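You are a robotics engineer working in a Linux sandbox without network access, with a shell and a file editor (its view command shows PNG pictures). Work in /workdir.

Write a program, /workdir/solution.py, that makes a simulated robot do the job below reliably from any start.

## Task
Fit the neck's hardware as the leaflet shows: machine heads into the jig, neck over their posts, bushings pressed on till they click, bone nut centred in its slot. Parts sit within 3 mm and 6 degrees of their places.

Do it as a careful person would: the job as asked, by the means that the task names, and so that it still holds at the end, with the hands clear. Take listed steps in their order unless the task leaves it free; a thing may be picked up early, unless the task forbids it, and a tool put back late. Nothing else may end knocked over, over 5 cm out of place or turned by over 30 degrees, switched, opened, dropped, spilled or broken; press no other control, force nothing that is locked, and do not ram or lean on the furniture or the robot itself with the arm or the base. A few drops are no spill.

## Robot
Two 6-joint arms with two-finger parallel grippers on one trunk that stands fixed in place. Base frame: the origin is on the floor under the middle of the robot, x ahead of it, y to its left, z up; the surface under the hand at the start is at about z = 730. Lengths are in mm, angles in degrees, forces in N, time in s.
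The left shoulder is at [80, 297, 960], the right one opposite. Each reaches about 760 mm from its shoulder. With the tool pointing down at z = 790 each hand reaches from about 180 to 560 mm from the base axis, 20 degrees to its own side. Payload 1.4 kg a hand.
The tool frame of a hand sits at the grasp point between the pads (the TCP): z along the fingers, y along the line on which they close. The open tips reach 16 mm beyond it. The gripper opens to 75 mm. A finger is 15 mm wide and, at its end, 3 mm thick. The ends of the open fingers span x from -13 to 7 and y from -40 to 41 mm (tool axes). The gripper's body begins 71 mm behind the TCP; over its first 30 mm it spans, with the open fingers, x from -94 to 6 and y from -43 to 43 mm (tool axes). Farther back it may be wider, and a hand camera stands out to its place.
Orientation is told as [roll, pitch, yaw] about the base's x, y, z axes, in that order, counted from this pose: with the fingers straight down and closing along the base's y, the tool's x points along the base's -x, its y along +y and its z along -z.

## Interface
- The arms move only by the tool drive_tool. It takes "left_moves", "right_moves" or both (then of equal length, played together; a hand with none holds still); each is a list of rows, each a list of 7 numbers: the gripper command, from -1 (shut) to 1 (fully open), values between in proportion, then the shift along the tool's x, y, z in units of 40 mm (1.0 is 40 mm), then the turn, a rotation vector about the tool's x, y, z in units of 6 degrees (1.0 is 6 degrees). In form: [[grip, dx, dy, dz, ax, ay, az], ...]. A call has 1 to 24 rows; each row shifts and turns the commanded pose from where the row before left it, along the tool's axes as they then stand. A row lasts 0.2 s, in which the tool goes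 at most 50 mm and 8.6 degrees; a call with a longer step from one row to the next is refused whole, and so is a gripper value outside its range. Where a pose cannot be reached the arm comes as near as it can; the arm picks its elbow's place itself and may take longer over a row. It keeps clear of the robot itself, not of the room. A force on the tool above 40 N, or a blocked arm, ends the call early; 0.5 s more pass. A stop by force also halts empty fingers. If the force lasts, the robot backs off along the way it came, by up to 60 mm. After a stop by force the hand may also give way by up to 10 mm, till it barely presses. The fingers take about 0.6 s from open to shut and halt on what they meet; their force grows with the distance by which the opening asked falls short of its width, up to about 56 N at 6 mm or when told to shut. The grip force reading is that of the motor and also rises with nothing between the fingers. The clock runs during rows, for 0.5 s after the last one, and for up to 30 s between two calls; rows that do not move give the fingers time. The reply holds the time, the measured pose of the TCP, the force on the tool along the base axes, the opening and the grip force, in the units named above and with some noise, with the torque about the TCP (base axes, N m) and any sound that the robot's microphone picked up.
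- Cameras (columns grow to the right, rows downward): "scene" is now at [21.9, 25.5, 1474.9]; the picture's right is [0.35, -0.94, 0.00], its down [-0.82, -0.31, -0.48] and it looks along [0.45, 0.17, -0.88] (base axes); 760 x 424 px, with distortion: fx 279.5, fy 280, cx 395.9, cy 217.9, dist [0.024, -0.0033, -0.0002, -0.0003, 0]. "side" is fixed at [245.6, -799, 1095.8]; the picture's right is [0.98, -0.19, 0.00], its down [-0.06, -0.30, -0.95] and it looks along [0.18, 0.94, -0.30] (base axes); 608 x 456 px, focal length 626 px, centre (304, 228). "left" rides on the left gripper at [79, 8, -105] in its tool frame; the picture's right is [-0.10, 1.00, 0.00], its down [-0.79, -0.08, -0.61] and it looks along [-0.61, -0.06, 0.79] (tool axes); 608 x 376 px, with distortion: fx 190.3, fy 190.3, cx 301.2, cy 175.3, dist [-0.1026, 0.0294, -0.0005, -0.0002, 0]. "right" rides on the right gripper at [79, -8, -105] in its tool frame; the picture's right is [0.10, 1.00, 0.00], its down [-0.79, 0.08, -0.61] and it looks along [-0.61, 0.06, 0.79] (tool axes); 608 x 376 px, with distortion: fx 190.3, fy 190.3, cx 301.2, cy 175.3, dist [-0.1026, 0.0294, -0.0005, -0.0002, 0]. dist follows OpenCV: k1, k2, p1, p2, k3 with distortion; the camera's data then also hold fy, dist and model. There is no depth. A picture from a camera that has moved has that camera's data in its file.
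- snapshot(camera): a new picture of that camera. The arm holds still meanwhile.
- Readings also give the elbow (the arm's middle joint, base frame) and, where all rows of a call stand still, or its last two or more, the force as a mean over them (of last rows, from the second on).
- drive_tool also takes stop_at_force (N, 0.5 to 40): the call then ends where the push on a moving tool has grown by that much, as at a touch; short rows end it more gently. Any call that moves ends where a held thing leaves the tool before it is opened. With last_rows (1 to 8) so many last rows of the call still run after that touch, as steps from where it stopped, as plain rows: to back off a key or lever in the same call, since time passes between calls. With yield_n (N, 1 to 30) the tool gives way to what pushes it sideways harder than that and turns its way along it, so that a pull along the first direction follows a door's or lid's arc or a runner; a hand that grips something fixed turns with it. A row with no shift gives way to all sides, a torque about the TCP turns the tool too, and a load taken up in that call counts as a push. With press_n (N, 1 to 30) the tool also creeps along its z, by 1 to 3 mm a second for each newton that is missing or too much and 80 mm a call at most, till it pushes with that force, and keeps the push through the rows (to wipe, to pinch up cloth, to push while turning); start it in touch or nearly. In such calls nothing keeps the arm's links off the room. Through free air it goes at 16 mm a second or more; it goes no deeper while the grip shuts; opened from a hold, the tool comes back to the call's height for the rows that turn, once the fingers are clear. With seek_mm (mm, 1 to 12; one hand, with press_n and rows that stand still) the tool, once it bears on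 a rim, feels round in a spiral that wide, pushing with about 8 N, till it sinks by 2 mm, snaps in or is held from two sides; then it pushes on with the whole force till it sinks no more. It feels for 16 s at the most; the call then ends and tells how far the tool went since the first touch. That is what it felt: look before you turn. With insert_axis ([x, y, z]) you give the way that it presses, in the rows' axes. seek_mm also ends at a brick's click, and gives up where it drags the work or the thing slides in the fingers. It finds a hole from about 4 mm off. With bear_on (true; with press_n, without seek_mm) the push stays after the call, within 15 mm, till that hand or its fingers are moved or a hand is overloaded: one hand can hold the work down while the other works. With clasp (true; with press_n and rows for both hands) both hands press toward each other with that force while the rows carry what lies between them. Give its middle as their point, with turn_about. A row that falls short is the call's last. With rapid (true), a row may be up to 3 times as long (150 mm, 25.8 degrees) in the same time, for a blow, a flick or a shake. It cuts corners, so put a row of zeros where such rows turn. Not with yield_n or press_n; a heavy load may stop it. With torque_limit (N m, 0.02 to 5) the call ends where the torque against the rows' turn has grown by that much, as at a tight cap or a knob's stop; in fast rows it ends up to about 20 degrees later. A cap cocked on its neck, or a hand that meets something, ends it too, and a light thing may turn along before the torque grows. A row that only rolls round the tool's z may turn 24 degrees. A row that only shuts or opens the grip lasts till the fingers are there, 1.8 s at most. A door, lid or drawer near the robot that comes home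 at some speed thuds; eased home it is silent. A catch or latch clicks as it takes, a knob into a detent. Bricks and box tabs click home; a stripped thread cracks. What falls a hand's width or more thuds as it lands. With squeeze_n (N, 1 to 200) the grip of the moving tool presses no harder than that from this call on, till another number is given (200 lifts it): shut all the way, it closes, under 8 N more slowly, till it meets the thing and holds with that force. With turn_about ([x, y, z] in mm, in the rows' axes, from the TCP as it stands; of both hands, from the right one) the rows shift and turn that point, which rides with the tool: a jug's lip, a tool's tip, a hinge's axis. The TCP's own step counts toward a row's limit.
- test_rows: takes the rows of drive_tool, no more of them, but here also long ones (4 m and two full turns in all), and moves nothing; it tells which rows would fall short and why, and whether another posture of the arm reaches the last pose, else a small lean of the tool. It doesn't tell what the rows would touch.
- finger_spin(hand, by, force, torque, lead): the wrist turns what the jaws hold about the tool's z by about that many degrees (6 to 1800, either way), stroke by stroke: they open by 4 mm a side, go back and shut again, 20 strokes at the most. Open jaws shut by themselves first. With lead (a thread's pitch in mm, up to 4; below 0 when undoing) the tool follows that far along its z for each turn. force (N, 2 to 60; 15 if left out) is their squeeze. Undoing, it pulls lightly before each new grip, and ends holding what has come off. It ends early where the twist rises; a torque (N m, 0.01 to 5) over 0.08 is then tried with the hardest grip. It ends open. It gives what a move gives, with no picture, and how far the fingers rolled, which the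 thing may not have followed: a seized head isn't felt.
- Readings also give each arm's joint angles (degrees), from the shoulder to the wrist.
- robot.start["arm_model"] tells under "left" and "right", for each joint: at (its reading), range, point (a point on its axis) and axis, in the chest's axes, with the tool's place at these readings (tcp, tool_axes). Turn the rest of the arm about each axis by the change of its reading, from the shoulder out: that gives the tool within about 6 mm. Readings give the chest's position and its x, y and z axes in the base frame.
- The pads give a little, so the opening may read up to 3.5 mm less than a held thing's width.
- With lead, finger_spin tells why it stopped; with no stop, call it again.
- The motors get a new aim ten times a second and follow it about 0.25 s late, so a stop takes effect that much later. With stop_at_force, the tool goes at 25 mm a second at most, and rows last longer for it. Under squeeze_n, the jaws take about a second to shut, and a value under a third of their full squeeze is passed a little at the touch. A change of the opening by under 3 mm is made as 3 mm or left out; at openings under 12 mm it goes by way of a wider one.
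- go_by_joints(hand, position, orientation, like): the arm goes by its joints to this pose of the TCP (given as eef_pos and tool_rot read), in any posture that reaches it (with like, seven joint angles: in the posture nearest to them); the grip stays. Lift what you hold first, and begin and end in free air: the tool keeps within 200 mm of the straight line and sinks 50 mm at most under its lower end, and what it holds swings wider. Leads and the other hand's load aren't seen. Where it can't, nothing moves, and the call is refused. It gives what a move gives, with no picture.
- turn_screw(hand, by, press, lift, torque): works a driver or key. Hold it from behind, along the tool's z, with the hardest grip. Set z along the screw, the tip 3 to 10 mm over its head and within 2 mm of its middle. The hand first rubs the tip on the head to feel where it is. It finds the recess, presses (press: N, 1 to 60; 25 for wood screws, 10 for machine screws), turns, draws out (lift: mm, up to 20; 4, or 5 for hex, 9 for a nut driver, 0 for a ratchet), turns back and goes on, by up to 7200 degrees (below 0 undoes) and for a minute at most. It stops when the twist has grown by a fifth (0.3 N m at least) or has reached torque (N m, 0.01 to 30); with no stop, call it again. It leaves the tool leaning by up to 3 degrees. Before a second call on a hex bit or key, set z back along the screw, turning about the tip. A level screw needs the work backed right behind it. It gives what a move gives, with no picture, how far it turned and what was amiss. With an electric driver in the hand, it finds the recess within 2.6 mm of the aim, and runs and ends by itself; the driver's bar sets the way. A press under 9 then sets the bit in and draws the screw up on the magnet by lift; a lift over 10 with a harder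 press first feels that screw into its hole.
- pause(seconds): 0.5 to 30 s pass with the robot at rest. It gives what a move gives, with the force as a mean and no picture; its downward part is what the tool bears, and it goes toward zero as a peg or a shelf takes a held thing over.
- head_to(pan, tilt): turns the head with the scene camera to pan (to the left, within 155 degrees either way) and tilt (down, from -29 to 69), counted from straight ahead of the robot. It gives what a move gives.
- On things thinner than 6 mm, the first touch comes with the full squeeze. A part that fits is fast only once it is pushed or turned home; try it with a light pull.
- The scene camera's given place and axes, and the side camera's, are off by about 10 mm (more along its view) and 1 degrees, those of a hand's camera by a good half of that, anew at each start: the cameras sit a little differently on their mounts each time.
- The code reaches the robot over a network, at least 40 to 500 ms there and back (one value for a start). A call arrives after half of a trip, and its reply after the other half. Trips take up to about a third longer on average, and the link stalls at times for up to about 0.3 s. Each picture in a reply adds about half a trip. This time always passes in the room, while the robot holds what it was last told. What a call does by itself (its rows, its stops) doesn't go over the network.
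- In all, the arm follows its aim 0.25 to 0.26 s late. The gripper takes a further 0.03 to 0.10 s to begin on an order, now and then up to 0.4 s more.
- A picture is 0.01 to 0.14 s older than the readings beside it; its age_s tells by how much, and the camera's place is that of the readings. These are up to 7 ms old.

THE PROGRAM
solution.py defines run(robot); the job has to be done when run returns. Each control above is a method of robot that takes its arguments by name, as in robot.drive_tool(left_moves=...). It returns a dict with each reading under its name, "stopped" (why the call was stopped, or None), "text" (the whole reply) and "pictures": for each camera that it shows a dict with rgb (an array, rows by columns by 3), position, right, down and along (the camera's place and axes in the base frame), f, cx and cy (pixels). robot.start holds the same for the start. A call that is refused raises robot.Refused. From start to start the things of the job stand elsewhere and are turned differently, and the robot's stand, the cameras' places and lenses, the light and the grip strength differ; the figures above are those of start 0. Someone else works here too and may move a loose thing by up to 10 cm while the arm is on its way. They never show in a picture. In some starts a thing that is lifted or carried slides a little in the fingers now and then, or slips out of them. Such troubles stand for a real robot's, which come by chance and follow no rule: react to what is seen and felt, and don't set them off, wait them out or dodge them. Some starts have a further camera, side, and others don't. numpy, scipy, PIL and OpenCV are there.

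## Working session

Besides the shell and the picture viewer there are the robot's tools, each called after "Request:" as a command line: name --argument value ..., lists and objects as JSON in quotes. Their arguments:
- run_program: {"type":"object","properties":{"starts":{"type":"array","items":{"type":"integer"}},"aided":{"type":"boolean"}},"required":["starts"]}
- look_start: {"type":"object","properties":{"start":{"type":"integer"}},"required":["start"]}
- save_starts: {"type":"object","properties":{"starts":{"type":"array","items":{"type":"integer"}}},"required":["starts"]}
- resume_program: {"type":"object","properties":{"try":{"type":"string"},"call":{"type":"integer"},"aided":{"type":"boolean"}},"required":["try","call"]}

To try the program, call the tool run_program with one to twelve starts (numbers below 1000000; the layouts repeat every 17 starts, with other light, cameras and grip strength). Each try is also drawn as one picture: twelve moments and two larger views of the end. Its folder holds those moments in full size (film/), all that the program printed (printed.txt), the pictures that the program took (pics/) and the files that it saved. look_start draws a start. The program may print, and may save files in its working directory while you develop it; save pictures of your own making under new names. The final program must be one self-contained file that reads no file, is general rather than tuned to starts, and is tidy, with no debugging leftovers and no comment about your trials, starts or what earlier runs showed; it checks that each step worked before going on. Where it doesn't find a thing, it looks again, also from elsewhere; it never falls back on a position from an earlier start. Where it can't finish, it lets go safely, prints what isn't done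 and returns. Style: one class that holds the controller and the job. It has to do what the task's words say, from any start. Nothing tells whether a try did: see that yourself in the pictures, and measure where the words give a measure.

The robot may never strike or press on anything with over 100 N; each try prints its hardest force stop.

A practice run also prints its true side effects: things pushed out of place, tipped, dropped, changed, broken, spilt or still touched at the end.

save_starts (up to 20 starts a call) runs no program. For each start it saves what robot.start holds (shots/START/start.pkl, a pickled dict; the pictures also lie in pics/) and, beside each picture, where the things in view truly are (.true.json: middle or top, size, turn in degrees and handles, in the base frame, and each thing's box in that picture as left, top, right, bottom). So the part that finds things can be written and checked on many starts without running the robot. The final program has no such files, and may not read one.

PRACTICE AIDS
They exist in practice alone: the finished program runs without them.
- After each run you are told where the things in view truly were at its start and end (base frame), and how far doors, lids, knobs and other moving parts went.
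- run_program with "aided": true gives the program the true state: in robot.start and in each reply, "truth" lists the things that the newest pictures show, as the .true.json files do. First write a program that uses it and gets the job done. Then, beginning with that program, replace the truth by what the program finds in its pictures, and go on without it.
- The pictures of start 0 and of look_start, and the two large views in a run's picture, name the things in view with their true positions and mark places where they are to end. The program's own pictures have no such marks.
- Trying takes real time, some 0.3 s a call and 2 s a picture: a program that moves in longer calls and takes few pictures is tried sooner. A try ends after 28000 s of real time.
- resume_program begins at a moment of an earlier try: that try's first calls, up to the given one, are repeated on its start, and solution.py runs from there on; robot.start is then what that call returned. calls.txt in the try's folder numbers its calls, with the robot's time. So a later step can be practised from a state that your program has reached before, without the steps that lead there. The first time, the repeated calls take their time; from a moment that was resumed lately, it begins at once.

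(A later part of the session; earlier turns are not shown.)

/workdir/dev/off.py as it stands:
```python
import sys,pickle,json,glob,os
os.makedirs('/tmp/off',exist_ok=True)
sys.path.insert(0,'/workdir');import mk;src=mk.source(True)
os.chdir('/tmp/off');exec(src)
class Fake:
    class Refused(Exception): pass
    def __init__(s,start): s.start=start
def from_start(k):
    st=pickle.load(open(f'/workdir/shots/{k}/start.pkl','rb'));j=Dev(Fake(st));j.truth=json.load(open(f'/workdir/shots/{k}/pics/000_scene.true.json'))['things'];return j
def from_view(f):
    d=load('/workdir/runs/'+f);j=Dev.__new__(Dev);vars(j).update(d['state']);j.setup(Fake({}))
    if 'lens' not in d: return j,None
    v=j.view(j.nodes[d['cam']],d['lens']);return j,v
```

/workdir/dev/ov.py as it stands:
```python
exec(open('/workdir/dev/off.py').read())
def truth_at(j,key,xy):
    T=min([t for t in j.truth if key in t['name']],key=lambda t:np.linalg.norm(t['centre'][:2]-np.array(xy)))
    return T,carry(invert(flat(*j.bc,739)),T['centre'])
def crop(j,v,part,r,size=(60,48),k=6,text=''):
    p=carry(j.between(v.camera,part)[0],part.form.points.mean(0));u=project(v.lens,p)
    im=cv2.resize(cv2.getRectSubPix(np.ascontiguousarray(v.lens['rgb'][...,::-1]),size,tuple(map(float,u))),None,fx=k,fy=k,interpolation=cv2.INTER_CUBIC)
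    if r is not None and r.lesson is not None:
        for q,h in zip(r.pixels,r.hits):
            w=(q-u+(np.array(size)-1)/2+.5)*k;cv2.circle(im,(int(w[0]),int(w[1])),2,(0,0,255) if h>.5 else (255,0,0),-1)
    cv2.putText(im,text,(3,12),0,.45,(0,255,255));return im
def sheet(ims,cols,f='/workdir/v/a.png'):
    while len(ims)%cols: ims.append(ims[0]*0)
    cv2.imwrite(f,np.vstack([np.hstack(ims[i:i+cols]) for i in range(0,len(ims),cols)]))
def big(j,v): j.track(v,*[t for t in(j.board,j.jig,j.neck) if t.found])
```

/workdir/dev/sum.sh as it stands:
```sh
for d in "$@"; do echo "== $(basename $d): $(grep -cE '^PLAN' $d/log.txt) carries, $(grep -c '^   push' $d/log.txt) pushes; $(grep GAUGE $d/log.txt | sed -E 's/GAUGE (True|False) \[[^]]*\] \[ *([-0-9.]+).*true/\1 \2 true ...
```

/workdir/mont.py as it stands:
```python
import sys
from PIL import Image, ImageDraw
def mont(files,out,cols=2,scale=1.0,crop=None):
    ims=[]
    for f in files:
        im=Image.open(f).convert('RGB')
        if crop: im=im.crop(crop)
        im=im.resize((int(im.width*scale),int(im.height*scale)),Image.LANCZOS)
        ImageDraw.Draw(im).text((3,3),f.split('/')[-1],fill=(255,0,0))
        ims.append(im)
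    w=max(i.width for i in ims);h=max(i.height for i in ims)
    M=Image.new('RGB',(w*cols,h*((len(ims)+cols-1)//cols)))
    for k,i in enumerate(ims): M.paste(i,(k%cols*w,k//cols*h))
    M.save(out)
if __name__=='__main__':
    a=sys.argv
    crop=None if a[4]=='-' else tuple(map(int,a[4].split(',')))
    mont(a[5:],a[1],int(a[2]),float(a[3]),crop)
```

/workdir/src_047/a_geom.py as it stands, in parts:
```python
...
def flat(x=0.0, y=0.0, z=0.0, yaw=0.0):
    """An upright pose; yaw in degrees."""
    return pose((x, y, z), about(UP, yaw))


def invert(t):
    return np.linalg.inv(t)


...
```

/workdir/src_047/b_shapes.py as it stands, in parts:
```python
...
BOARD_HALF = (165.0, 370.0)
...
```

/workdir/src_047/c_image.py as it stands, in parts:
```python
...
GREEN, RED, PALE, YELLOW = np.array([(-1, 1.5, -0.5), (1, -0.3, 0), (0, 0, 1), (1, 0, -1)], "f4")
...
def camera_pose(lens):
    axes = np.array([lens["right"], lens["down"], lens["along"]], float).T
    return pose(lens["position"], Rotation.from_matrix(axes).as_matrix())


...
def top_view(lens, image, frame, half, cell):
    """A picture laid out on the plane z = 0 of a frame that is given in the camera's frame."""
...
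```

Request:
run_program --starts '[118,119,120,121,122,123,124,125,126,127,128,129]'

```text
start 118: the program ran to its end; ended at 884 s after 479 calls; force stops 0; side effects: none; picture: runs/048_start118/film.png
truly, at the start (base frame, mm): maple guitar neck middle [376.0, 47.0, 765.0], turned -90.0 degrees; treble machine head middle [470.0, -23.0, 757.0], turned -86.0 degrees; treble machine head middle [470.0, -74.0, 757.0], turned -95.0 degrees; treble machine head middle [458.0, -272.0, 757.0], turned -97.0 degrees; bass machine head middle [470.0, -180.0, 757.0], turned -86.0 degrees; bass machine head middle [366.0, -321.0, 757.0], turned 134.0 degrees; bass machine head middle [467.0, -329.0, 752.0], turned 3.0 degrees; bone string nut middle [473.0, 170.0, 752.0], turned -90.0 degrees; brass bushing middle [452.0, 112.0, 752.0], turned 90.0 degrees; brass bushing middle [452.0, 72.0, 752.0], turned 90.0 degrees; brass bushing middle [452.0, 32.0, 752.0], turned 90.0 degrees; brass bushing middle [494.0, 112.0, 752.0], turned 90.0 degrees; brass bushing middle [494.0, 72.0, 752.0], turned 90.0 degrees; brass bushing middle [494.0, 32.0, 752.0], turned 90.0 degrees; green job board middle [494.0, 50.0, 741.0], turned -90.0 degrees; headstock jig middle [590.0, 56.0, 758.0], turned -90.0 degrees
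truly, at the end (base frame, mm): maple guitar neck middle [591.0, 48.0, 777.0], turned -90.0 degrees; treble machine head middle [554.0, -158.0, 772.0], turned -90.0 degrees; treble machine head middle [554.0, -195.0, 772.0], turned -90.0 degrees; treble machine head middle [554.0, -232.0, 772.0], turned -90.0 degrees; bass machine head middle [628.0, -158.0, 772.0], turned -91.0 degrees; bass machine head middle [628.0, -232.0, 772.0], turned -90.0 degrees; bass machine head middle [627.0, -195.0, 772.0], turned -90.0 degrees; bone string nut middle [590.0, -101.0, 789.0], turned -90.0 degrees; brass bushing middle [570.0, -192.0, 778.0], turned 60.0 degrees; brass bushing middle [570.0, -229.0, 778.0], turned 59.0 degrees; brass bushing middle [612.0, -155.0, 778.0], turned 59.0 degrees; brass bushing middle [570.0, -155.0, 778.0], turned 59.0 degrees; brass bushing middle [612.0, -192.0, 778.0], turned 61.0 degrees; brass bushing middle [612.0, -229.0, 778.0], turned 50.0 degrees; yellow power plug middle [593.0, -499.0, 736.0], turned 92.0 degrees; white power plug middle [632.0, -464.0, 736.0], turned 91.0 degrees
truly, parts that move: mailer right inner wall turns from 90 (shut) to 0 (open) degrees: -0 at the start, -0 to -0 on the way, -0 at the end

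start 119: the program ran to its end; ended at 1056 s after 526 calls; force stops 0; side effects: none; picture: runs/048_start119/film.png
truly, at the start (base frame, mm): maple guitar neck middle [276.0, 147.0, 765.0], turned -90.0 degrees; treble machine head middle [370.0, 77.0, 757.0], turned -86.0 degrees; treble machine head middle [370.0, 26.0, 757.0], turned -95.0 degrees; treble machine head middle [302.0, -215.0, 757.0], turned -4.0 degrees; bass machine head middle [370.0, -80.0, 757.0], turned -86.0 degrees; bass machine head middle [363.0, -249.0, 750.0], turned 171.0 degrees; bass machine head middle [370.0, -187.0, 757.0], turned -88.0 degrees; bone string nut middle [373.0, 270.0, 752.0], turned -90.0 degrees; brass bushing middle [352.0, 212.0, 752.0], turned 90.0 degrees; brass bushing middle [352.0, 172.0, 752.0], turned 90.0 degrees; brass bushing middle [352.0, 132.0, 752.0], turned 90.0 degrees; brass bushing middle [394.0, 212.0, 752.0], turned 90.0 degrees; brass bushing middle [394.0, 172.0, 752.0], turned 90.0 degrees; brass bushing middle [394.0, 132.0, 752.0], turned 90.0 degrees; green job board middle [394.0, 150.0, 741.0], turned -90.0 degrees; headstock jig middle [490.0, 156.0, 758.0], turned -90.0 degrees
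truly, at the end (base frame, mm): maple guitar neck middle [490.0, 147.0, 777.0], turned -90.0 degrees; treble machine head middle [454.0, -58.0, 772.0], turned -91.0 degrees; treble machine head middle [454.0, -95.0, 772.0], turned -91.0 degrees; treble machine head middle [454.0, -132.0, 772.0], turned -90.0 degrees; bass machine head middle [528.0, -95.0, 772.0], turned -90.0 degrees; bass machine head middle [528.0, -132.0, 772.0], turned -90.0 degrees; bass machine head middle [528.0, -58.0, 772.0], turned -89.0 degrees; bone string nut middle [490.0, -1.0, 789.0], turned -90.0 degrees; brass bushing middle [470.0, -130.0, 778.0], turned 40.0 degrees; brass bushing middle [470.0, -93.0, 778.0], turned 56.0 degrees; brass bushing middle [512.0, -93.0, 778.0], turned 57.0 degrees; brass bushing middle [470.0, -56.0, 778.0], turned 62.0 degrees; brass bushing middle [512.0, -130.0, 778.0], turned 41.0 degrees; brass bushing middle [512.0, -56.0, 778.0], turned 58.0 degrees; yellow power plug middle [493.0, -399.0, 736.0], turned 92.0 degrees; white power plug middle [532.0, -364.0, 736.0], turned 91.0 degrees

start 120: the program ran to its end; ended at 1256 s after 691 calls; force stops 0; side effects: none; picture: runs/048_start120/film.png
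truly, at the start (base frame, mm): maple guitar neck middle [376.0, 147.0, 765.0], turned -90.0 degrees; treble machine head middle [487.0, 79.0, 757.0], turned -60.0 degrees; treble machine head middle [470.0, 26.0, 757.0], turned -95.0 degrees; treble machine head middle [470.0, -29.0, 757.0], turned -88.0 degrees; bass machine head middle [470.0, -80.0, 757.0], turned -86.0 degrees; bass machine head middle [470.0, -135.0, 757.0], turned -95.0 degrees; bass machine head middle [388.0, -233.0, 753.0], turned 150.0 degrees; bone string nut middle [473.0, 270.0, 752.0], turned -90.0 degrees; brass bushing middle [452.0, 212.0, 752.0], turned 90.0 degrees; brass bushing middle [452.0, 172.0, 752.0], turned 90.0 degrees; brass bushing middle [452.0, 132.0, 752.0], turned 90.0 degrees; brass bushing middle [494.0, 212.0, 752.0], turned 90.0 degrees; brass bushing middle [494.0, 172.0, 752.0], turned 90.0 degrees; brass bushing middle [494.0, 132.0, 752.0], turned 90.0 degrees; green job board middle [494.0, 150.0, 741.0], turned -90.0 degrees; headstock jig middle [590.0, 156.0, 758.0], turned -90.0 degrees
truly, at the end (base frame, mm): maple guitar neck middle [564.0, 143.0, 777.0], turned -93.0 degrees; treble machine head middle [511.0, -133.0, 772.0], turned -93.0 degrees; treble machine head middle [515.0, -59.0, 772.0], turned -93.0 degrees; treble machine head middle [513.0, -96.0, 772.0], turned -93.0 degrees; bass machine head middle [587.0, -100.0, 772.0], turned -93.0 degrees; bass machine head middle [589.0, -63.0, 772.0], turned -93.0 degrees; bass machine head middle [585.0, -137.0, 772.0], turned -93.0 degrees; bone string nut middle [556.0, -4.0, 789.0], turned -93.0 degrees; brass bushing middle [527.0, -132.0, 778.0], turned 51.0 degrees; brass bushing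 middle [529.0, -95.0, 778.0], turned 49.0 degrees; brass bushing middle [573.0, -60.0, 778.0], turned 75.0 degrees; brass bushing middle [531.0, -58.0, 778.0], turned 86.0 degrees; brass bushing middle [571.0, -97.0, 778.0], turned 51.0 degrees; brass bushing middle [569.0, -134.0, 778.0], turned 34.0 degrees; yellow power plug middle [593.0, -399.0, 736.0], turned 92.0 degrees; green job board middle [494.0, 150.0, 741.0], turned -90.0 degrees
truly, parts that move: mailer right front ear turns from 90 (shut) to 0 (open) degrees: -0 at the start, -0 to -0 on the way, -0 at the end

start 121: the program ran to its end; ended at 1248 s after 574 calls; force stops 0; side effects: none; picture: runs/048_start121/film.png
truly, at the start (base frame, mm): maple guitar neck middle [376.0, 147.0, 765.0], turned -90.0 degrees; treble machine head middle [470.0, 77.0, 757.0], turned -86.0 degrees; treble machine head middle [470.0, 26.0, 757.0], turned -95.0 degrees; treble machine head middle [470.0, -29.0, 757.0], turned -88.0 degrees; bass machine head middle [470.0, -80.0, 757.0], turned -86.0 degrees; bass machine head middle [476.0, -172.0, 757.0], turned -81.0 degrees; bass machine head middle [380.0, -220.0, 757.0], turned 105.0 degrees; bone string nut middle [473.0, 270.0, 752.0], turned -90.0 degrees; brass bushing middle [452.0, 212.0, 752.0], turned 90.0 degrees; brass bushing middle [452.0, 172.0, 752.0], turned 90.0 degrees; brass bushing middle [452.0, 132.0, 752.0], turned 90.0 degrees; brass bushing middle [494.0, 212.0, 752.0], turned 90.0 degrees; brass bushing middle [494.0, 172.0, 752.0], turned 90.0 degrees; brass bushing middle [494.0, 132.0, 752.0], turned 90.0 degrees; green job board middle [494.0, 150.0, 741.0], turned -90.0 degrees; headstock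 jig middle [590.0, 156.0, 758.0], turned -90.0 degrees
truly, at the end (base frame, mm): maple guitar neck middle [571.0, 145.0, 777.0], turned -92.0 degrees; treble machine head middle [524.0, -133.0, 772.0], turned -93.0 degrees; treble machine head middle [527.0, -59.0, 772.0], turned -92.0 degrees; treble machine head middle [525.0, -96.0, 772.0], turned -92.0 degrees; bass machine head middle [601.0, -62.0, 772.0], turned -93.0 degrees; bass machine head middle [599.0, -99.0, 772.0], turned -93.0 degrees; bass machine head middle [598.0, -136.0, 772.0], turned -93.0 degrees; bone string nut middle [566.0, -3.0, 789.0], turned -92.0 degrees; brass bushing middle [542.0, -94.0, 778.0], turned 51.0 degrees; brass bushing middle [540.0, -131.0, 778.0], turned 49.0 degrees; brass bushing middle [584.0, -96.0, 778.0], turned 73.0 degrees; brass bushing middle [543.0, -57.0, 778.0], turned 47.0 degrees; brass bushing middle [582.0, -133.0, 778.0], turned 33.0 degrees; brass bushing middle [585.0, -59.0, 778.0], turned 72.0 degrees; yellow power plug middle [593.0, -399.0, 736.0], turned 92.0 degrees; white power plug middle [632.0, -364.0, 736.0], turned 91.0 degrees
truly, parts that move: mailer right front ear turns from 90 (shut) to 0 (open) degrees: -0 at the start, -0 to -0 on the way, -0 at the end

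start 122: the program ran to its end; ended at 1167 s after 626 calls; force stops 0; side effects: none; picture: runs/048_start122/film.png
truly, at the start (base frame, mm): maple guitar neck middle [376.0, 197.0, 765.0], turned -90.0 degrees; treble machine head middle [470.0, 127.0, 757.0], turned -86.0 degrees; treble machine head middle [470.0, 76.0, 757.0], turned -95.0 degrees; treble machine head middle [489.0, -23.0, 757.0], turned 128.0 degrees; bass machine head middle [397.0, -162.0, 757.0], turned -9.0 degrees; bass machine head middle [482.0, -107.0, 757.0], turned 173.0 degrees; bass machine head middle [458.0, -187.0, 748.0], turned -86.0 degrees; bone string nut middle [473.0, 320.0, 752.0], turned -90.0 degrees; brass bushing middle [452.0, 262.0, 752.0], turned 90.0 degrees; brass bushing middle [452.0, 222.0, 752.0], turned 90.0 degrees; brass bushing middle [452.0, 182.0, 752.0], turned 90.0 degrees; brass bushing middle [494.0, 262.0, 752.0], turned 90.0 degrees; brass bushing middle [494.0, 222.0, 752.0], turned 90.0 degrees; brass bushing middle [494.0, 182.0, 752.0], turned 90.0 degrees; green job board middle [494.0, 200.0, 741.0], turned -90.0 degrees
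truly, at the end (base frame, mm): maple guitar neck middle [565.0, 192.0, 777.0], turned -94.0 degrees; treble machine head middle [511.0, -47.0, 772.0], turned -93.0 degrees; treble machine head middle [514.0, -10.0, 772.0], turned -94.0 degrees; treble machine head middle [508.0, -84.0, 772.0], turned -93.0 degrees; bass machine head middle [582.0, -89.0, 772.0], turned -94.0 degrees; bass machine head middle [585.0, -52.0, 772.0], turned -93.0 degrees; bass machine head middle [587.0, -15.0, 772.0], turned -94.0 degrees; bone string nut middle [554.0, 45.0, 789.0], turned -94.0 degrees; brass bushing middle [530.0, -9.0, 778.0], turned 55.0 degrees; brass bushing middle [527.0, -46.0, 778.0], turned 62.0 degrees; brass bushing middle [566.0, -85.0, 778.0], turned 50.0 degrees; brass bushing middle [525.0, -83.0, 778.0], turned 26.0 degrees; brass bushing middle [572.0, -12.0, 778.0], turned 85.0 degrees; brass bushing middle [569.0, -49.0, 778.0], turned 49.0 degrees; yellow power plug middle [593.0, -349.0, 736.0], turned 92.0 degrees; green job board middle [494.0, 200.0, 741.0], turned -90.0 degrees

start 123: the program ran to its end; ended at 1203 s after 617 calls; force stops 0; side effects: none; picture: runs/048_start123/film.png
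truly, at the start (base frame, mm): maple guitar neck middle [376.0, 147.0, 765.0], turned -90.0 degrees; treble machine head middle [470.0, 77.0, 757.0], turned -86.0 degrees; treble machine head middle [470.0, 26.0, 757.0], turned -95.0 degrees; treble machine head middle [470.0, -29.0, 757.0], turned -88.0 degrees; bass machine head middle [470.0, -80.0, 757.0], turned -86.0 degrees; bass machine head middle [392.0, -227.0, 754.0], turned 45.0 degrees; bass machine head middle [481.0, -233.0, 752.0], turned 41.0 degrees; bone string nut middle [473.0, 270.0, 752.0], turned -90.0 degrees; brass bushing middle [452.0, 212.0, 752.0], turned 90.0 degrees; brass bushing middle [452.0, 172.0, 752.0], turned 90.0 degrees; brass bushing middle [452.0, 132.0, 752.0], turned 90.0 degrees; brass bushing middle [494.0, 212.0, 752.0], turned 90.0 degrees; brass bushing middle [494.0, 172.0, 752.0], turned 90.0 degrees; brass bushing middle [494.0, 132.0, 752.0], turned 90.0 degrees; green job board middle [494.0, 150.0, 741.0], turned -90.0 degrees; headstock jig middle [590.0, 156.0, 758.0], turned -90.0 degrees
truly, at the end (base frame, mm): maple guitar neck middle [577.0, 146.0, 777.0], turned -93.0 degrees; treble machine head middle [527.0, -131.0, 772.0], turned -92.0 degrees; treble machine head middle [528.0, -95.0, 772.0], turned -92.0 degrees; treble machine head middle [530.0, -58.0, 772.0], turned -92.0 degrees; bass machine head middle [604.0, -61.0, 772.0], turned -92.0 degrees; bass machine head middle [601.0, -135.0, 772.0], turned -92.0 degrees; bass machine head middle [602.0, -98.0, 772.0], turned -93.0 degrees; bone string nut middle [569.0, -2.0, 789.0], turned -93.0 degrees; brass bushing middle [546.0, -56.0, 778.0], turned 49.0 degrees; brass bushing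 middle [543.0, -130.0, 778.0], turned 34.0 degrees; brass bushing middle [588.0, -58.0, 778.0], turned 75.0 degrees; brass bushing middle [545.0, -93.0, 778.0], turned 48.0 degrees; brass bushing middle [587.0, -95.0, 778.0], turned 85.0 degrees; brass bushing middle [585.0, -132.0, 778.0], turned 47.0 degrees; yellow power plug middle [593.0, -399.0, 736.0], turned 92.0 degrees; white power plug middle [632.0, -364.0, 736.0], turned 91.0 degrees
truly, parts that move: mailer right inner wall turns from 90 (shut) to 0 (open) degrees: -0 at the start, -0 to -0 on the way, -0 at the end; mailer right front ear turns from 90 (shut) to 0 (open) degrees: -0 at the start, -0 to -0 on the way, -0 at the end

start 124: the program ran to its end; ended at 472 s after 235 calls; force stops 0; side effects: none; picture: runs/048_start124/film.png
truly, at the start (base frame, mm): maple guitar neck middle [326.0, 97.0, 765.0], turned -90.0 degrees; treble machine head middle [420.0, 27.0, 757.0], turned -86.0 degrees; treble machine head middle [420.0, -24.0, 757.0], turned -95.0 degrees; treble machine head middle [420.0, -79.0, 757.0], turned -88.0 degrees; bass machine head middle [420.0, -130.0, 757.0], turned -86.0 degrees; bass machine head middle [420.0, -186.0, 757.0], turned -95.0 degrees; bass machine head middle [416.0, -267.0, 757.0], turned 98.0 degrees; bone string nut middle [423.0, 220.0, 752.0], turned -90.0 degrees; brass bushing middle [402.0, 162.0, 752.0], turned 90.0 degrees; brass bushing middle [402.0, 122.0, 752.0], turned 90.0 degrees; brass bushing middle [402.0, 82.0, 752.0], turned 90.0 degrees; brass bushing middle [444.0, 162.0, 752.0], turned 90.0 degrees; brass bushing middle [444.0, 122.0, 752.0], turned 90.0 degrees; brass bushing middle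 [444.0, 82.0, 752.0], turned 90.0 degrees; green job board middle [444.0, 100.0, 741.0], turned -90.0 degrees; headstock jig middle [540.0, 106.0, 758.0], turned -90.0 degrees
truly, at the end (base frame, mm): maple guitar neck middle [475.0, 88.0, 762.0], turned -91.0 degrees; treble machine head middle [499.0, -145.0, 770.0], turned -91.0 degrees; treble machine head middle [498.0, -183.0, 770.0], turned -90.0 degrees; treble machine head middle [501.0, -108.0, 770.0], turned -90.0 degrees; bass machine head middle [577.0, -109.0, 772.0], turned -90.0 degrees; bass machine head middle [577.0, -145.0, 772.0], turned -90.0 degrees; bass machine head middle [577.0, -182.0, 772.0], turned -91.0 degrees; bone string nut middle [423.0, 220.0, 752.0], turned -90.0 degrees; brass bushing middle [402.0, 162.0, 752.0], turned 90.0 degrees; brass bushing middle [402.0, 122.0, 752.0], turned 90.0 degrees; brass bushing middle [402.0, 82.0, 752.0], turned 90.0 degrees; brass bushing middle [448.0, 162.0, 754.0], turned 89.0 degrees; brass bushing middle [444.0, 122.0, 752.0], turned 90.0 degrees; brass bushing middle [444.0, 82.0, 752.0], turned 90.0 degrees; yellow power plug middle [543.0, -449.0, 736.0], turned 92.0 degrees; white power plug middle [582.0, -414.0, 736.0], turned 91.0 degrees
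gave up 'too much trouble: the board, the jig or the neck is not to be seen'

start 125: the program ran to its end; ended at 1302 s after 641 calls; force stops 0; side effects: none; picture: runs/048_start125/film.png
truly, at the start (base frame, mm): maple guitar neck middle [326.0, 97.0, 765.0], turned -90.0 degrees; treble machine head middle [420.0, 27.0, 757.0], turned -86.0 degrees; treble machine head middle [420.0, -24.0, 757.0], turned -95.0 degrees; treble machine head middle [420.0, -79.0, 757.0], turned -88.0 degrees; bass machine head middle [420.0, -130.0, 757.0], turned -86.0 degrees; bass machine head middle [420.0, -186.0, 757.0], turned -95.0 degrees; bass machine head middle [373.0, -286.0, 753.0], turned 171.0 degrees; bone string nut middle [423.0, 220.0, 752.0], turned -90.0 degrees; brass bushing middle [402.0, 162.0, 752.0], turned 90.0 degrees; brass bushing middle [402.0, 122.0, 752.0], turned 90.0 degrees; brass bushing middle [402.0, 82.0, 752.0], turned 90.0 degrees; brass bushing middle [444.0, 162.0, 752.0], turned 90.0 degrees; brass bushing middle [444.0, 122.0, 752.0], turned 90.0 degrees; brass bushing middle [444.0, 82.0, 752.0], turned 90.0 degrees; green job board middle [444.0, 100.0, 741.0], turned -90.0 degrees; headstock jig middle [540.0, 106.0, 758.0], turned -90.0 degrees
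truly, at the end (base frame, mm): maple guitar neck middle [540.0, 97.0, 777.0], turned -90.0 degrees; treble machine head middle [504.0, -146.0, 772.0], turned -90.0 degrees; treble machine head middle [504.0, -182.0, 772.0], turned -90.0 degrees; treble machine head middle [503.0, -109.0, 772.0], turned -90.0 degrees; bass machine head middle [578.0, -108.0, 772.0], turned -90.0 degrees; bass machine head middle [578.0, -145.0, 772.0], turned -90.0 degrees; bass machine head middle [578.0, -183.0, 772.0], turned -90.0 degrees; bone string nut middle [423.0, 220.0, 752.0], turned -90.0 degrees; brass bushing middle [402.0, 162.0, 752.0], turned 90.0 degrees; brass bushing middle [520.0, -180.0, 778.0], turned 57.0 degrees; brass bushing middle [562.0, -106.0, 778.0], turned 61.0 degrees; brass bushing middle [496.0, 143.0, 745.0], turned 15.0 degrees; brass bushing middle [562.0, -180.0, 778.0], turned 58.0 degrees; brass bushing middle [562.0, -143.0, 778.0], turned 65.0 degrees; red patch plug middle [664.0, -402.0, 737.0], turned 96.0 degrees; green job board middle [444.0, 100.0, 741.0], turned -90.0 degrees
gave up 'too much trouble: a bushing is not to be found'

start 126: the program ran to its end; ended at 76 s after 70 calls; force stops 0; side effects: none; picture: runs/048_start126/film.png
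truly, at the start (base frame, mm): maple guitar neck middle [426.0, 197.0, 765.0], turned -90.0 degrees; treble machine head middle [498.0, 133.0, 757.0], turned 166.0 degrees; treble machine head middle [520.0, 76.0, 757.0], turned -95.0 degrees; treble machine head middle [537.0, 17.0, 757.0], turned -79.0 degrees; bass machine head middle [520.0, -30.0, 757.0], turned -86.0 degrees; bass machine head middle [447.0, -193.0, 748.0], turned -116.0 degrees; bass machine head middle [520.0, -136.0, 757.0], turned -88.0 degrees; bone string nut middle [523.0, 320.0, 752.0], turned -90.0 degrees; brass bushing middle [502.0, 262.0, 752.0], turned 90.0 degrees; brass bushing middle [502.0, 222.0, 752.0], turned 90.0 degrees; brass bushing middle [502.0, 182.0, 752.0], turned 90.0 degrees; brass bushing middle [544.0, 262.0, 752.0], turned 90.0 degrees; brass bushing middle [544.0, 222.0, 752.0], turned 90.0 degrees; brass bushing middle [544.0, 182.0, 752.0], turned 90.0 degrees; green job board middle [544.0, 200.0, 741.0], turned -90.0 degrees; headstock jig middle [640.0, 206.0, 758.0], turned -90.0 degrees
truly, at the end (base frame, mm): maple guitar neck middle [426.0, 197.0, 765.0], turned -90.0 degrees; treble machine head middle [498.0, 133.0, 757.0], turned 166.0 degrees; treble machine head middle [520.0, 76.0, 757.0], turned -95.0 degrees; treble machine head middle [537.0, 17.0, 757.0], turned -79.0 degrees; bass machine head middle [520.0, -30.0, 757.0], turned -86.0 degrees; bass machine head middle [447.0, -193.0, 748.0], turned -116.0 degrees; bass machine head middle [520.0, -136.0, 757.0], turned -88.0 degrees; bone string nut middle [523.0, 320.0, 752.0], turned -90.0 degrees; brass bushing middle [502.0, 262.0, 752.0], turned 90.0 degrees; brass bushing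 middle [502.0, 222.0, 752.0], turned 90.0 degrees; brass bushing middle [502.0, 182.0, 752.0], turned 90.0 degrees; brass bushing middle [544.0, 262.0, 752.0], turned 90.0 degrees; brass bushing middle [544.0, 222.0, 752.0], turned 90.0 degrees; brass bushing middle [544.0, 182.0, 752.0], turned 90.0 degrees; green job board middle [544.0, 200.0, 741.0], turned -90.0 degrees; yellow power plug middle [643.0, -349.0, 736.0], turned 92.0 degrees
gave up 'too much trouble: the board, the jig or the neck is not to be seen'

start 127: the program ran to its end; ended at 1404 s after 645 calls; force stops 0; side effects: none; picture: runs/048_start127/film.png
truly, at the start (base frame, mm): maple guitar neck middle [426.0, 247.0, 765.0], turned -90.0 degrees; treble machine head middle [507.0, 181.0, 757.0], turned 125.0 degrees; treble machine head middle [520.0, 126.0, 757.0], turned -95.0 degrees; treble machine head middle [547.0, 58.0, 757.0], turned -134.0 degrees; bass machine head middle [435.0, -141.0, 752.0], turned -145.0 degrees; bass machine head middle [505.0, -41.0, 757.0], turned -29.0 degrees; bass machine head middle [502.0, -115.0, 757.0], turned -134.0 degrees; bone string nut middle [523.0, 370.0, 752.0], turned -90.0 degrees; brass bushing middle [502.0, 312.0, 752.0], turned 90.0 degrees; brass bushing middle [502.0, 272.0, 752.0], turned 90.0 degrees; brass bushing middle [502.0, 232.0, 752.0], turned 90.0 degrees; brass bushing middle [544.0, 312.0, 752.0], turned 90.0 degrees; brass bushing middle [544.0, 272.0, 752.0], turned 90.0 degrees; brass bushing middle [544.0, 232.0, 752.0], turned 90.0 degrees; green job board middle [544.0, 250.0, 741.0], turned -90.0 degrees; headstock jig middle [640.0, 256.0, 758.0], turned -90.0 degrees
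truly, at the end (base frame, mm): maple guitar neck middle [614.0, 246.0, 777.0], turned -94.0 degrees; treble machine head middle [558.0, -30.0, 772.0], turned -94.0 degrees; treble machine head middle [563.0, 44.0, 772.0], turned -93.0 degrees; treble machine head middle [561.0, 7.0, 772.0], turned -94.0 degrees; bass machine head middle [635.0, 2.0, 772.0], turned -94.0 degrees; bass machine head middle [632.0, -34.0, 772.0], turned -93.0 degrees; bass machine head middle [637.0, 39.0, 772.0], turned -94.0 degrees; bone string nut middle [603.0, 99.0, 789.0], turned -94.0 degrees; brass bushing middle [575.0, -29.0, 778.0], turned 55.0 degrees; brass bushing middle [580.0, 45.0, 778.0], turned 71.0 degrees; brass bushing middle [619.0, 6.0, 778.0], turned 52.0 degrees; brass bushing middle [577.0, 8.0, 778.0], turned 54.0 degrees; brass bushing middle [617.0, -31.0, 778.0], turned 41.0 degrees; brass bushing middle [622.0, 42.0, 778.0], turned 79.0 degrees; green job board middle [544.0, 250.0, 741.0], turned -90.0 degrees; headstock jig middle [614.0, 255.0, 758.0], turned -94.0 degrees

start 128: the program ran to its end; ended at 968 s after 474 calls; force stops 0; side effects: none; picture: runs/048_start128/film.png
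truly, at the start (base frame, mm): maple guitar neck middle [276.0, 97.0, 765.0], turned -90.0 degrees; treble machine head middle [370.0, 27.0, 757.0], turned -86.0 degrees; treble machine head middle [370.0, -24.0, 757.0], turned -95.0 degrees; treble machine head middle [370.0, -79.0, 757.0], turned -88.0 degrees; bass machine head middle [375.0, -135.0, 757.0], turned 138.0 degrees; bass machine head middle [280.0, -285.0, 753.0], turned 172.0 degrees; bass machine head middle [357.0, -235.0, 757.0], turned -74.0 degrees; bone string nut middle [373.0, 220.0, 752.0], turned -90.0 degrees; brass bushing middle [352.0, 162.0, 752.0], turned 90.0 degrees; brass bushing middle [352.0, 122.0, 752.0], turned 90.0 degrees; brass bushing middle [352.0, 82.0, 752.0], turned 90.0 degrees; brass bushing middle [394.0, 162.0, 752.0], turned 90.0 degrees; brass bushing middle [394.0, 122.0, 752.0], turned 90.0 degrees; brass bushing middle [394.0, 82.0, 752.0], turned 90.0 degrees; green job board middle [394.0, 100.0, 741.0], turned -90.0 degrees; headstock jig middle [490.0, 106.0, 758.0], turned -90.0 degrees
truly, at the end (base frame, mm): maple guitar neck middle [490.0, 98.0, 777.0], turned -90.0 degrees; treble machine head middle [453.0, -145.0, 772.0], turned -90.0 degrees; treble machine head middle [453.0, -182.0, 772.0], turned -90.0 degrees; treble machine head middle [453.0, -108.0, 772.0], turned -90.0 degrees; bass machine head middle [527.0, -182.0, 772.0], turned -90.0 degrees; bass machine head middle [527.0, -145.0, 772.0], turned -90.0 degrees; bass machine head middle [527.0, -108.0, 772.0], turned -90.0 degrees; bone string nut middle [489.0, -50.0, 789.0], turned -90.0 degrees; brass bushing middle [469.0, -105.0, 778.0], turned 54.0 degrees; brass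 bushing middle [469.0, -142.0, 778.0], turned 41.0 degrees; brass bushing middle [511.0, -105.0, 778.0], turned 61.0 degrees; brass bushing middle [469.0, -179.0, 778.0], turned 27.0 degrees; brass bushing middle [511.0, -179.0, 778.0], turned 58.0 degrees; brass bushing middle [511.0, -142.0, 778.0], turned 57.0 degrees; yellow power plug middle [493.0, -449.0, 736.0], turned 92.0 degrees; white power plug middle [532.0, -414.0, 736.0], turned 91.0 degrees

start 129: the program ran to its end; ended at 1143 s after 563 calls; force stops 0; side effects: none; picture: runs/048_start129/film.png
truly, at the start (base frame, mm): maple guitar neck middle [326.0, 147.0, 765.0], turned -90.0 degrees; treble machine head middle [420.0, 77.0, 757.0], turned -86.0 degrees; treble machine head middle [420.0, 26.0, 757.0], turned -95.0 degrees; treble machine head middle [420.0, -29.0, 757.0], turned -88.0 degrees; bass machine head middle [420.0, -80.0, 757.0], turned -86.0 degrees; bass machine head middle [420.0, -136.0, 757.0], turned -95.0 degrees; bass machine head middle [377.0, -218.0, 757.0], turned 83.0 degrees; bone string nut middle [423.0, 270.0, 752.0], turned -90.0 degrees; brass bushing middle [402.0, 212.0, 752.0], turned 90.0 degrees; brass bushing middle [402.0, 172.0, 752.0], turned 90.0 degrees; brass bushing middle [402.0, 132.0, 752.0], turned 90.0 degrees; brass bushing middle [444.0, 212.0, 752.0], turned 90.0 degrees; brass bushing middle [444.0, 172.0, 752.0], turned 90.0 degrees; brass bushing middle [444.0, 132.0, 752.0], turned 90.0 degrees; green job board middle [444.0, 150.0, 741.0], turned -90.0 degrees; headstock jig middle [540.0, 156.0, 758.0], turned -90.0 degrees
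truly, at the end (base frame, mm): maple guitar neck middle [540.0, 147.0, 777.0], turned -90.0 degrees; treble machine head middle [504.0, -95.0, 772.0], turned -90.0 degrees; treble machine head middle [504.0, -132.0, 772.0], turned -90.0 degrees; treble machine head middle [504.0, -58.0, 772.0], turned -89.0 degrees; bass machine head middle [578.0, -58.0, 772.0], turned -90.0 degrees; bass machine head middle [578.0, -95.0, 772.0], turned -90.0 degrees; bass machine head middle [578.0, -132.0, 772.0], turned -90.0 degrees; bone string nut middle [541.0, -1.0, 789.0], turned -90.0 degrees; brass bushing middle [520.0, -130.0, 778.0], turned 37.0 degrees; brass bushing middle [520.0, -93.0, 778.0], turned 52.0 degrees; brass bushing middle [562.0, -93.0, 778.0], turned 54.0 degrees; brass bushing middle [520.0, -56.0, 778.0], turned 52.0 degrees; brass bushing middle [562.0, -130.0, 778.0], turned 37.0 degrees; brass bushing middle [562.0, -56.0, 778.0], turned 76.0 degrees; yellow power plug middle [543.0, -399.0, 736.0], turned 92.0 degrees; white power plug middle [582.0, -364.0, 736.0], turned 91.0 degrees
```

```bash
cd /workdir; sh dev/sum.sh runs/048_* | cut -c1-130; head -40 runs/048_start126/log.txt | cut -c1-150; python mont.py v/a.png 3 0.45 - runs/048_start126/im/00[2-7].jpg
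```

```text
== 048_start118: 16 carries, 6 pushes; True -1.2 true nan;
== 048_start119: 15 carries, 6 pushes; True -0.9 true nan;
TROUBLE a machine head is not to be found call 69 view 18
== 048_start120: 23 carries, 6 pushes; True 0.3 true nan;
== 048_start121: 19 carries, 6 pushes; True 0.1 true nan;
== 048_start122: 20 carries, 6 pushes; True -0.5 true nan;
TROUBLE a machine head is not where it was call 182 view 44
== 048_start123: 22 carries, 6 pushes; True -0.4 true nan;
TROUBLE the fingers do not get round a bushing call 333 view 89
== 048_start124: 7 carries, 0 pushes; 
   !! stopped in row 14 (left hand): the held thing left the tool; the commanded pose is now the measured one 
TROUBLE the left arm was stopped: None call 175 view 50
TROUBLE the board, the jig or the neck is not to be seen call 191 view 56
TROUBLE the board, the jig or the neck is not to be seen call 202 view 62
TROUBLE the board, the jig or the neck is not to be seen call 213 view 68
TROUBLE the board, the jig or the neck is not to be seen call 224 view 74
TROUBLE the board, the jig or the neck is not to be seen call 235 view 80
GAVE UP olution.py", line 1981, in script
== 048_start125: 14 carries, 4 pushes; 
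TROUBLE a machine head is not in the fingers as it should be call 157 view 46
   !! stopped in row 6 (left hand): the held thing left the tool; the commanded pose is now the measured one [
TROUBLE the left arm was stopped: None call 386 view 103
TROUBLE a bushing is not to be found call 451 view 120
TROUBLE a bushing is not to be found call 507 view 137
TROUBLE a bushing is not to be found call 574 view 154
TROUBLE a bushing is not to be found call 641 view 171
GAVE UP ine 1981, in script
== 048_start126: 0 carries, 0 pushes; 
TROUBLE the board, the jig or the neck is not to be seen call 15 view 7
TROUBLE the board, the jig or the neck is not to be seen call 26 view 13
TROUBLE the board, the jig or the neck is not to be seen call 37 view 19
TROUBLE the board, the jig or the neck is not to be seen call 48 view 25
TROUBLE the board, the jig or the neck is not to be seen call 59 view 31
TROUBLE the board, the jig or the neck is not to be seen call 70 view 37
GAVE UP   File "solution.py", line 1952, in survey
NOT FINISHED
== 048_start127: 18 carries, 6 pushes; True -0.9 true nan;
== 048_start128: 16 carries, 6 pushes; True -1. true nan;
== 048_start129: 18 carries, 6 pushes; True 0.5 true nan;
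VIEW 0 left t=0.0 call=0 cpu=0 [325.8 261.5 1000.7 y-0 t0]
    match left0 [0.99] [230.] surp 1.8 [-3.06  6.09  4.61  0.07 -0.08 -0.3 ]
VIEW 1 right t=0.0 call=0 cpu=0 [268.0 -45.2 955.7 y1 t0]
    match righ2 [0.83] [245.] surp 1.1 [ 4.05 -2.27  0.76  0.15  0.06 -0.01]
    moved 8 short [-0.02 -0.09  0.16 -0.19 -0.12  0.06] [ 0.1 -0.3 -0.3] F [0.1, -0.1, 0.5]
    moved 17 short [-0.06  0.34 -0.03 -0.5  -0.    0.06] [ 1.8 -1.1 -1.9] F [1.1, -0.1, -0.2]
VIEW 2 scene t=10.7 call=5 cpu=1 [0.0 0.0 0.0 y-180 t-0]
VIEW 3 scene t=12.4 call=7 cpu=1 [0.0 0.0 0.0 y-180 t-0]
VIEW 4 scene t=14.3 call=9 cpu=1 [0.0 0.0 0.0 y-180 t-0]
VIEW 5 scene t=16.1 call=11 cpu=1 [0.0 0.0 0.0 y-180 t-0]
VIEW 6 scene t=18.2 call=13 cpu=1 [0.0 0.0 0.0 y-180 t-0]
VIEW 7 scene t=20.7 call=15 cpu=1 [0.0 0.0 0.0 y-180 t-0]
TROUBLE the board, the jig or the neck is not to be seen call 15 view 7
MARK trouble call=15 t=20.7
VIEW 8 scene t=20.7 call=16 cpu=2 [0.0 0.0 0.0 y-180 t-0]
VIEW 9 scene t=23.3 call=18 cpu=2 [0.0 0.0 0.0 y-180 t-0]
VIEW 10 scene t=25.2 call=20 cpu=2 [0.0 0.0 0.0 y-180 t-0]
VIEW 11 scene t=27.0 call=22 cpu=2 [0.0 0.0 0.0 y-180 t-0]
VIEW 12 scene t=29.0 call=24 cpu=2 [0.0 0.0 0.0 y-180 t-0]
VIEW 13 scene t=31.7 call=26 cpu=2 [0.0 0.0 0.0 y-180 t-0]
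TROUBLE the board, the jig or the neck is not to be seen call 26 view 13
MARK trouble call=26 t=31.7
VIEW 14 scene t=31.7 call=27 cpu=3 [0.0 0.0 0.0 y-180 t-0]
VIEW 15 scene t=34.5 call=29 cpu=3 [0.0 0.0 0.0 y-180 t-0]
VIEW 16 scene t=36.5 call=31 cpu=3 [0.0 0.0 0.0 y-180 t-0]
VIEW 17 scene t=38.3 call=33 cpu=3 [0.0 0.0 0.0 y-180 t-0]
VIEW 18 scene t=40.4 call=35 cpu=3 [0.0 0.0 0.0 y-180 t-0]
VIEW 19 scene t=43.1 call=37 cpu=3 [0.0 0.0 0.0 y-180 t-0]
TROUBLE the board, the jig or the neck is not to be seen call 37 view 19
MARK trouble call=37 t=43.1
VIEW 20 scene t=43.1 call=38 cpu=3 [0.0 0.0 0.0 y-180 t-0]
VIEW 21 scene t=45.7 call=40 cpu=3 [0.0 0.0 0.0 y-180 t-0]
VIEW 22 scene t=47.6 call=42 cpu=3 [0.0 0.0 0.0 y-180 t-0]
VIEW 23 scene t=49.4 call=44 cpu=4 [0.0 0.0 0.0 y-180 t-0]
VIEW 24 scene t=51.5 call=46 cpu=4 [0.0 0.0 0.0 y-180 t-0]
VIEW 25 scene t=54.0 call=48 cpu=4 [0.0 0.0 0.0 y-180 t-0]
TROUBLE the board, the jig or the neck is not to be seen call 48 view 25
MARK trouble call=48 t=54.0
VIEW 26 scene t=54.0 call=49 cpu=4 [0.0 0.0 0.0 y-180 t-0]
VIEW 27 scene t=56.6 call=51 cpu=4 [0.0 0.0 0.0 y-180 t-0]
```

View /workdir/v/a.png

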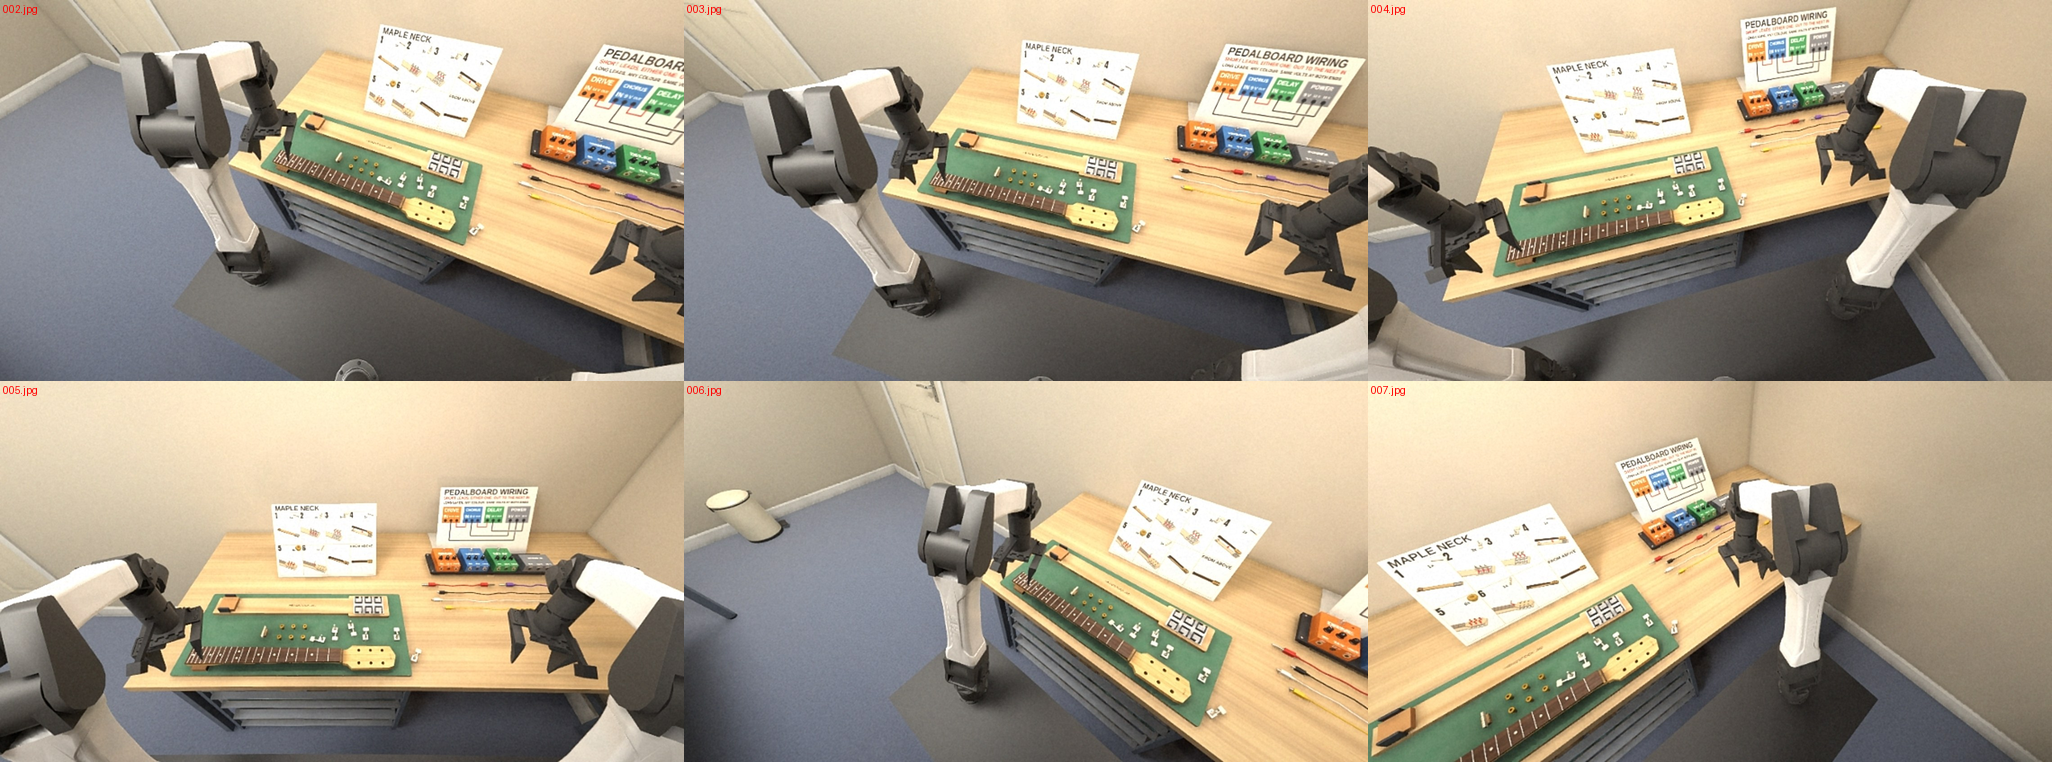

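```bash
cd /workdir && cat > /tmp/t.py <<'E'
exec(open('/workdir/dev/ov.py').read())
ims=[]
for f in ('048_start126/im/002.pkl','048_start126/im/005.pkl','048_start127/im/002.pkl','045_start109/im/002.pkl'):
    j,v=from_view(f);frame=invert(camera_pose(v.lens))@flat(450,0,739)
    cell, half = 5.0, np.array([700, 900])
    green = top_view(v.lens, v.image @ GREEN, frame, half, cell)
    th=max(12, 0.5 * np.percentile(green, 99));print(f,np.percentile(green,[50,90,97,99]),th)
    mask = cv2.medianBlur((green > th).astype("u1"), 3)
    m2 = cv2.morphologyEx(mask, cv2.MORPH_CLOSE, np.ones((23, 23)))
    print([np.round(np.array(cv2.minAreaRect(o)[1])*2.5) for o in cv2.findContours(m2, cv2.RETR_EXTERNAL, cv2.CHAIN_APPROX_SIMPLE)[0]],BOARD_HALF)
    rgb=top_view(v.lens,v.image,frame,half,cell);print('felt',np.median(rgb[mask>0],0),'table',rgb[150,150])
    ims+= [np.clip(rgb[...,::-1],0,255).astype('u1'),np.dstack([np.clip(green*3+128,0,255),mask*255,m2*255]).astype('u1')]
sheet(ims,8)
E
python /tmp/t.py
```

```text
048_start126/im/002.pkl [-1.46 15.84 51.51 61.47] 30.73539
[array([401., 198.]), array([2., 2.]), array([68., 88.])] (165.0, 370.0)
felt [118.43 157.56 116.75] table [ 99.29 121.6   91.84]
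048_start126/im/005.pkl [-2.4  10.46 50.38 59.31] 29.653225
[array([372., 195.]), array([2., 2.]), array([65., 85.])] (165.0, 370.0)
felt [112.31 148.79 110.59] table [195.96 203.62 177.79]
048_start127/im/002.pkl [-5.77 -1.82 41.88 50.86] 25.428364
[array([166., 373.]), array([65., 88.])] (165.0, 370.0)
felt [ 97.64 131.99 103.32] table [225.32 187.43 141.83]
045_start109/im/002.pkl [-7.03 -1.55 42.92 51.52] 25.761637
[array([160., 362.]), array([62., 82.])] (165.0, 370.0)
felt [100.27 136.02 108.21] table [103.09 135.98 110.96]
```

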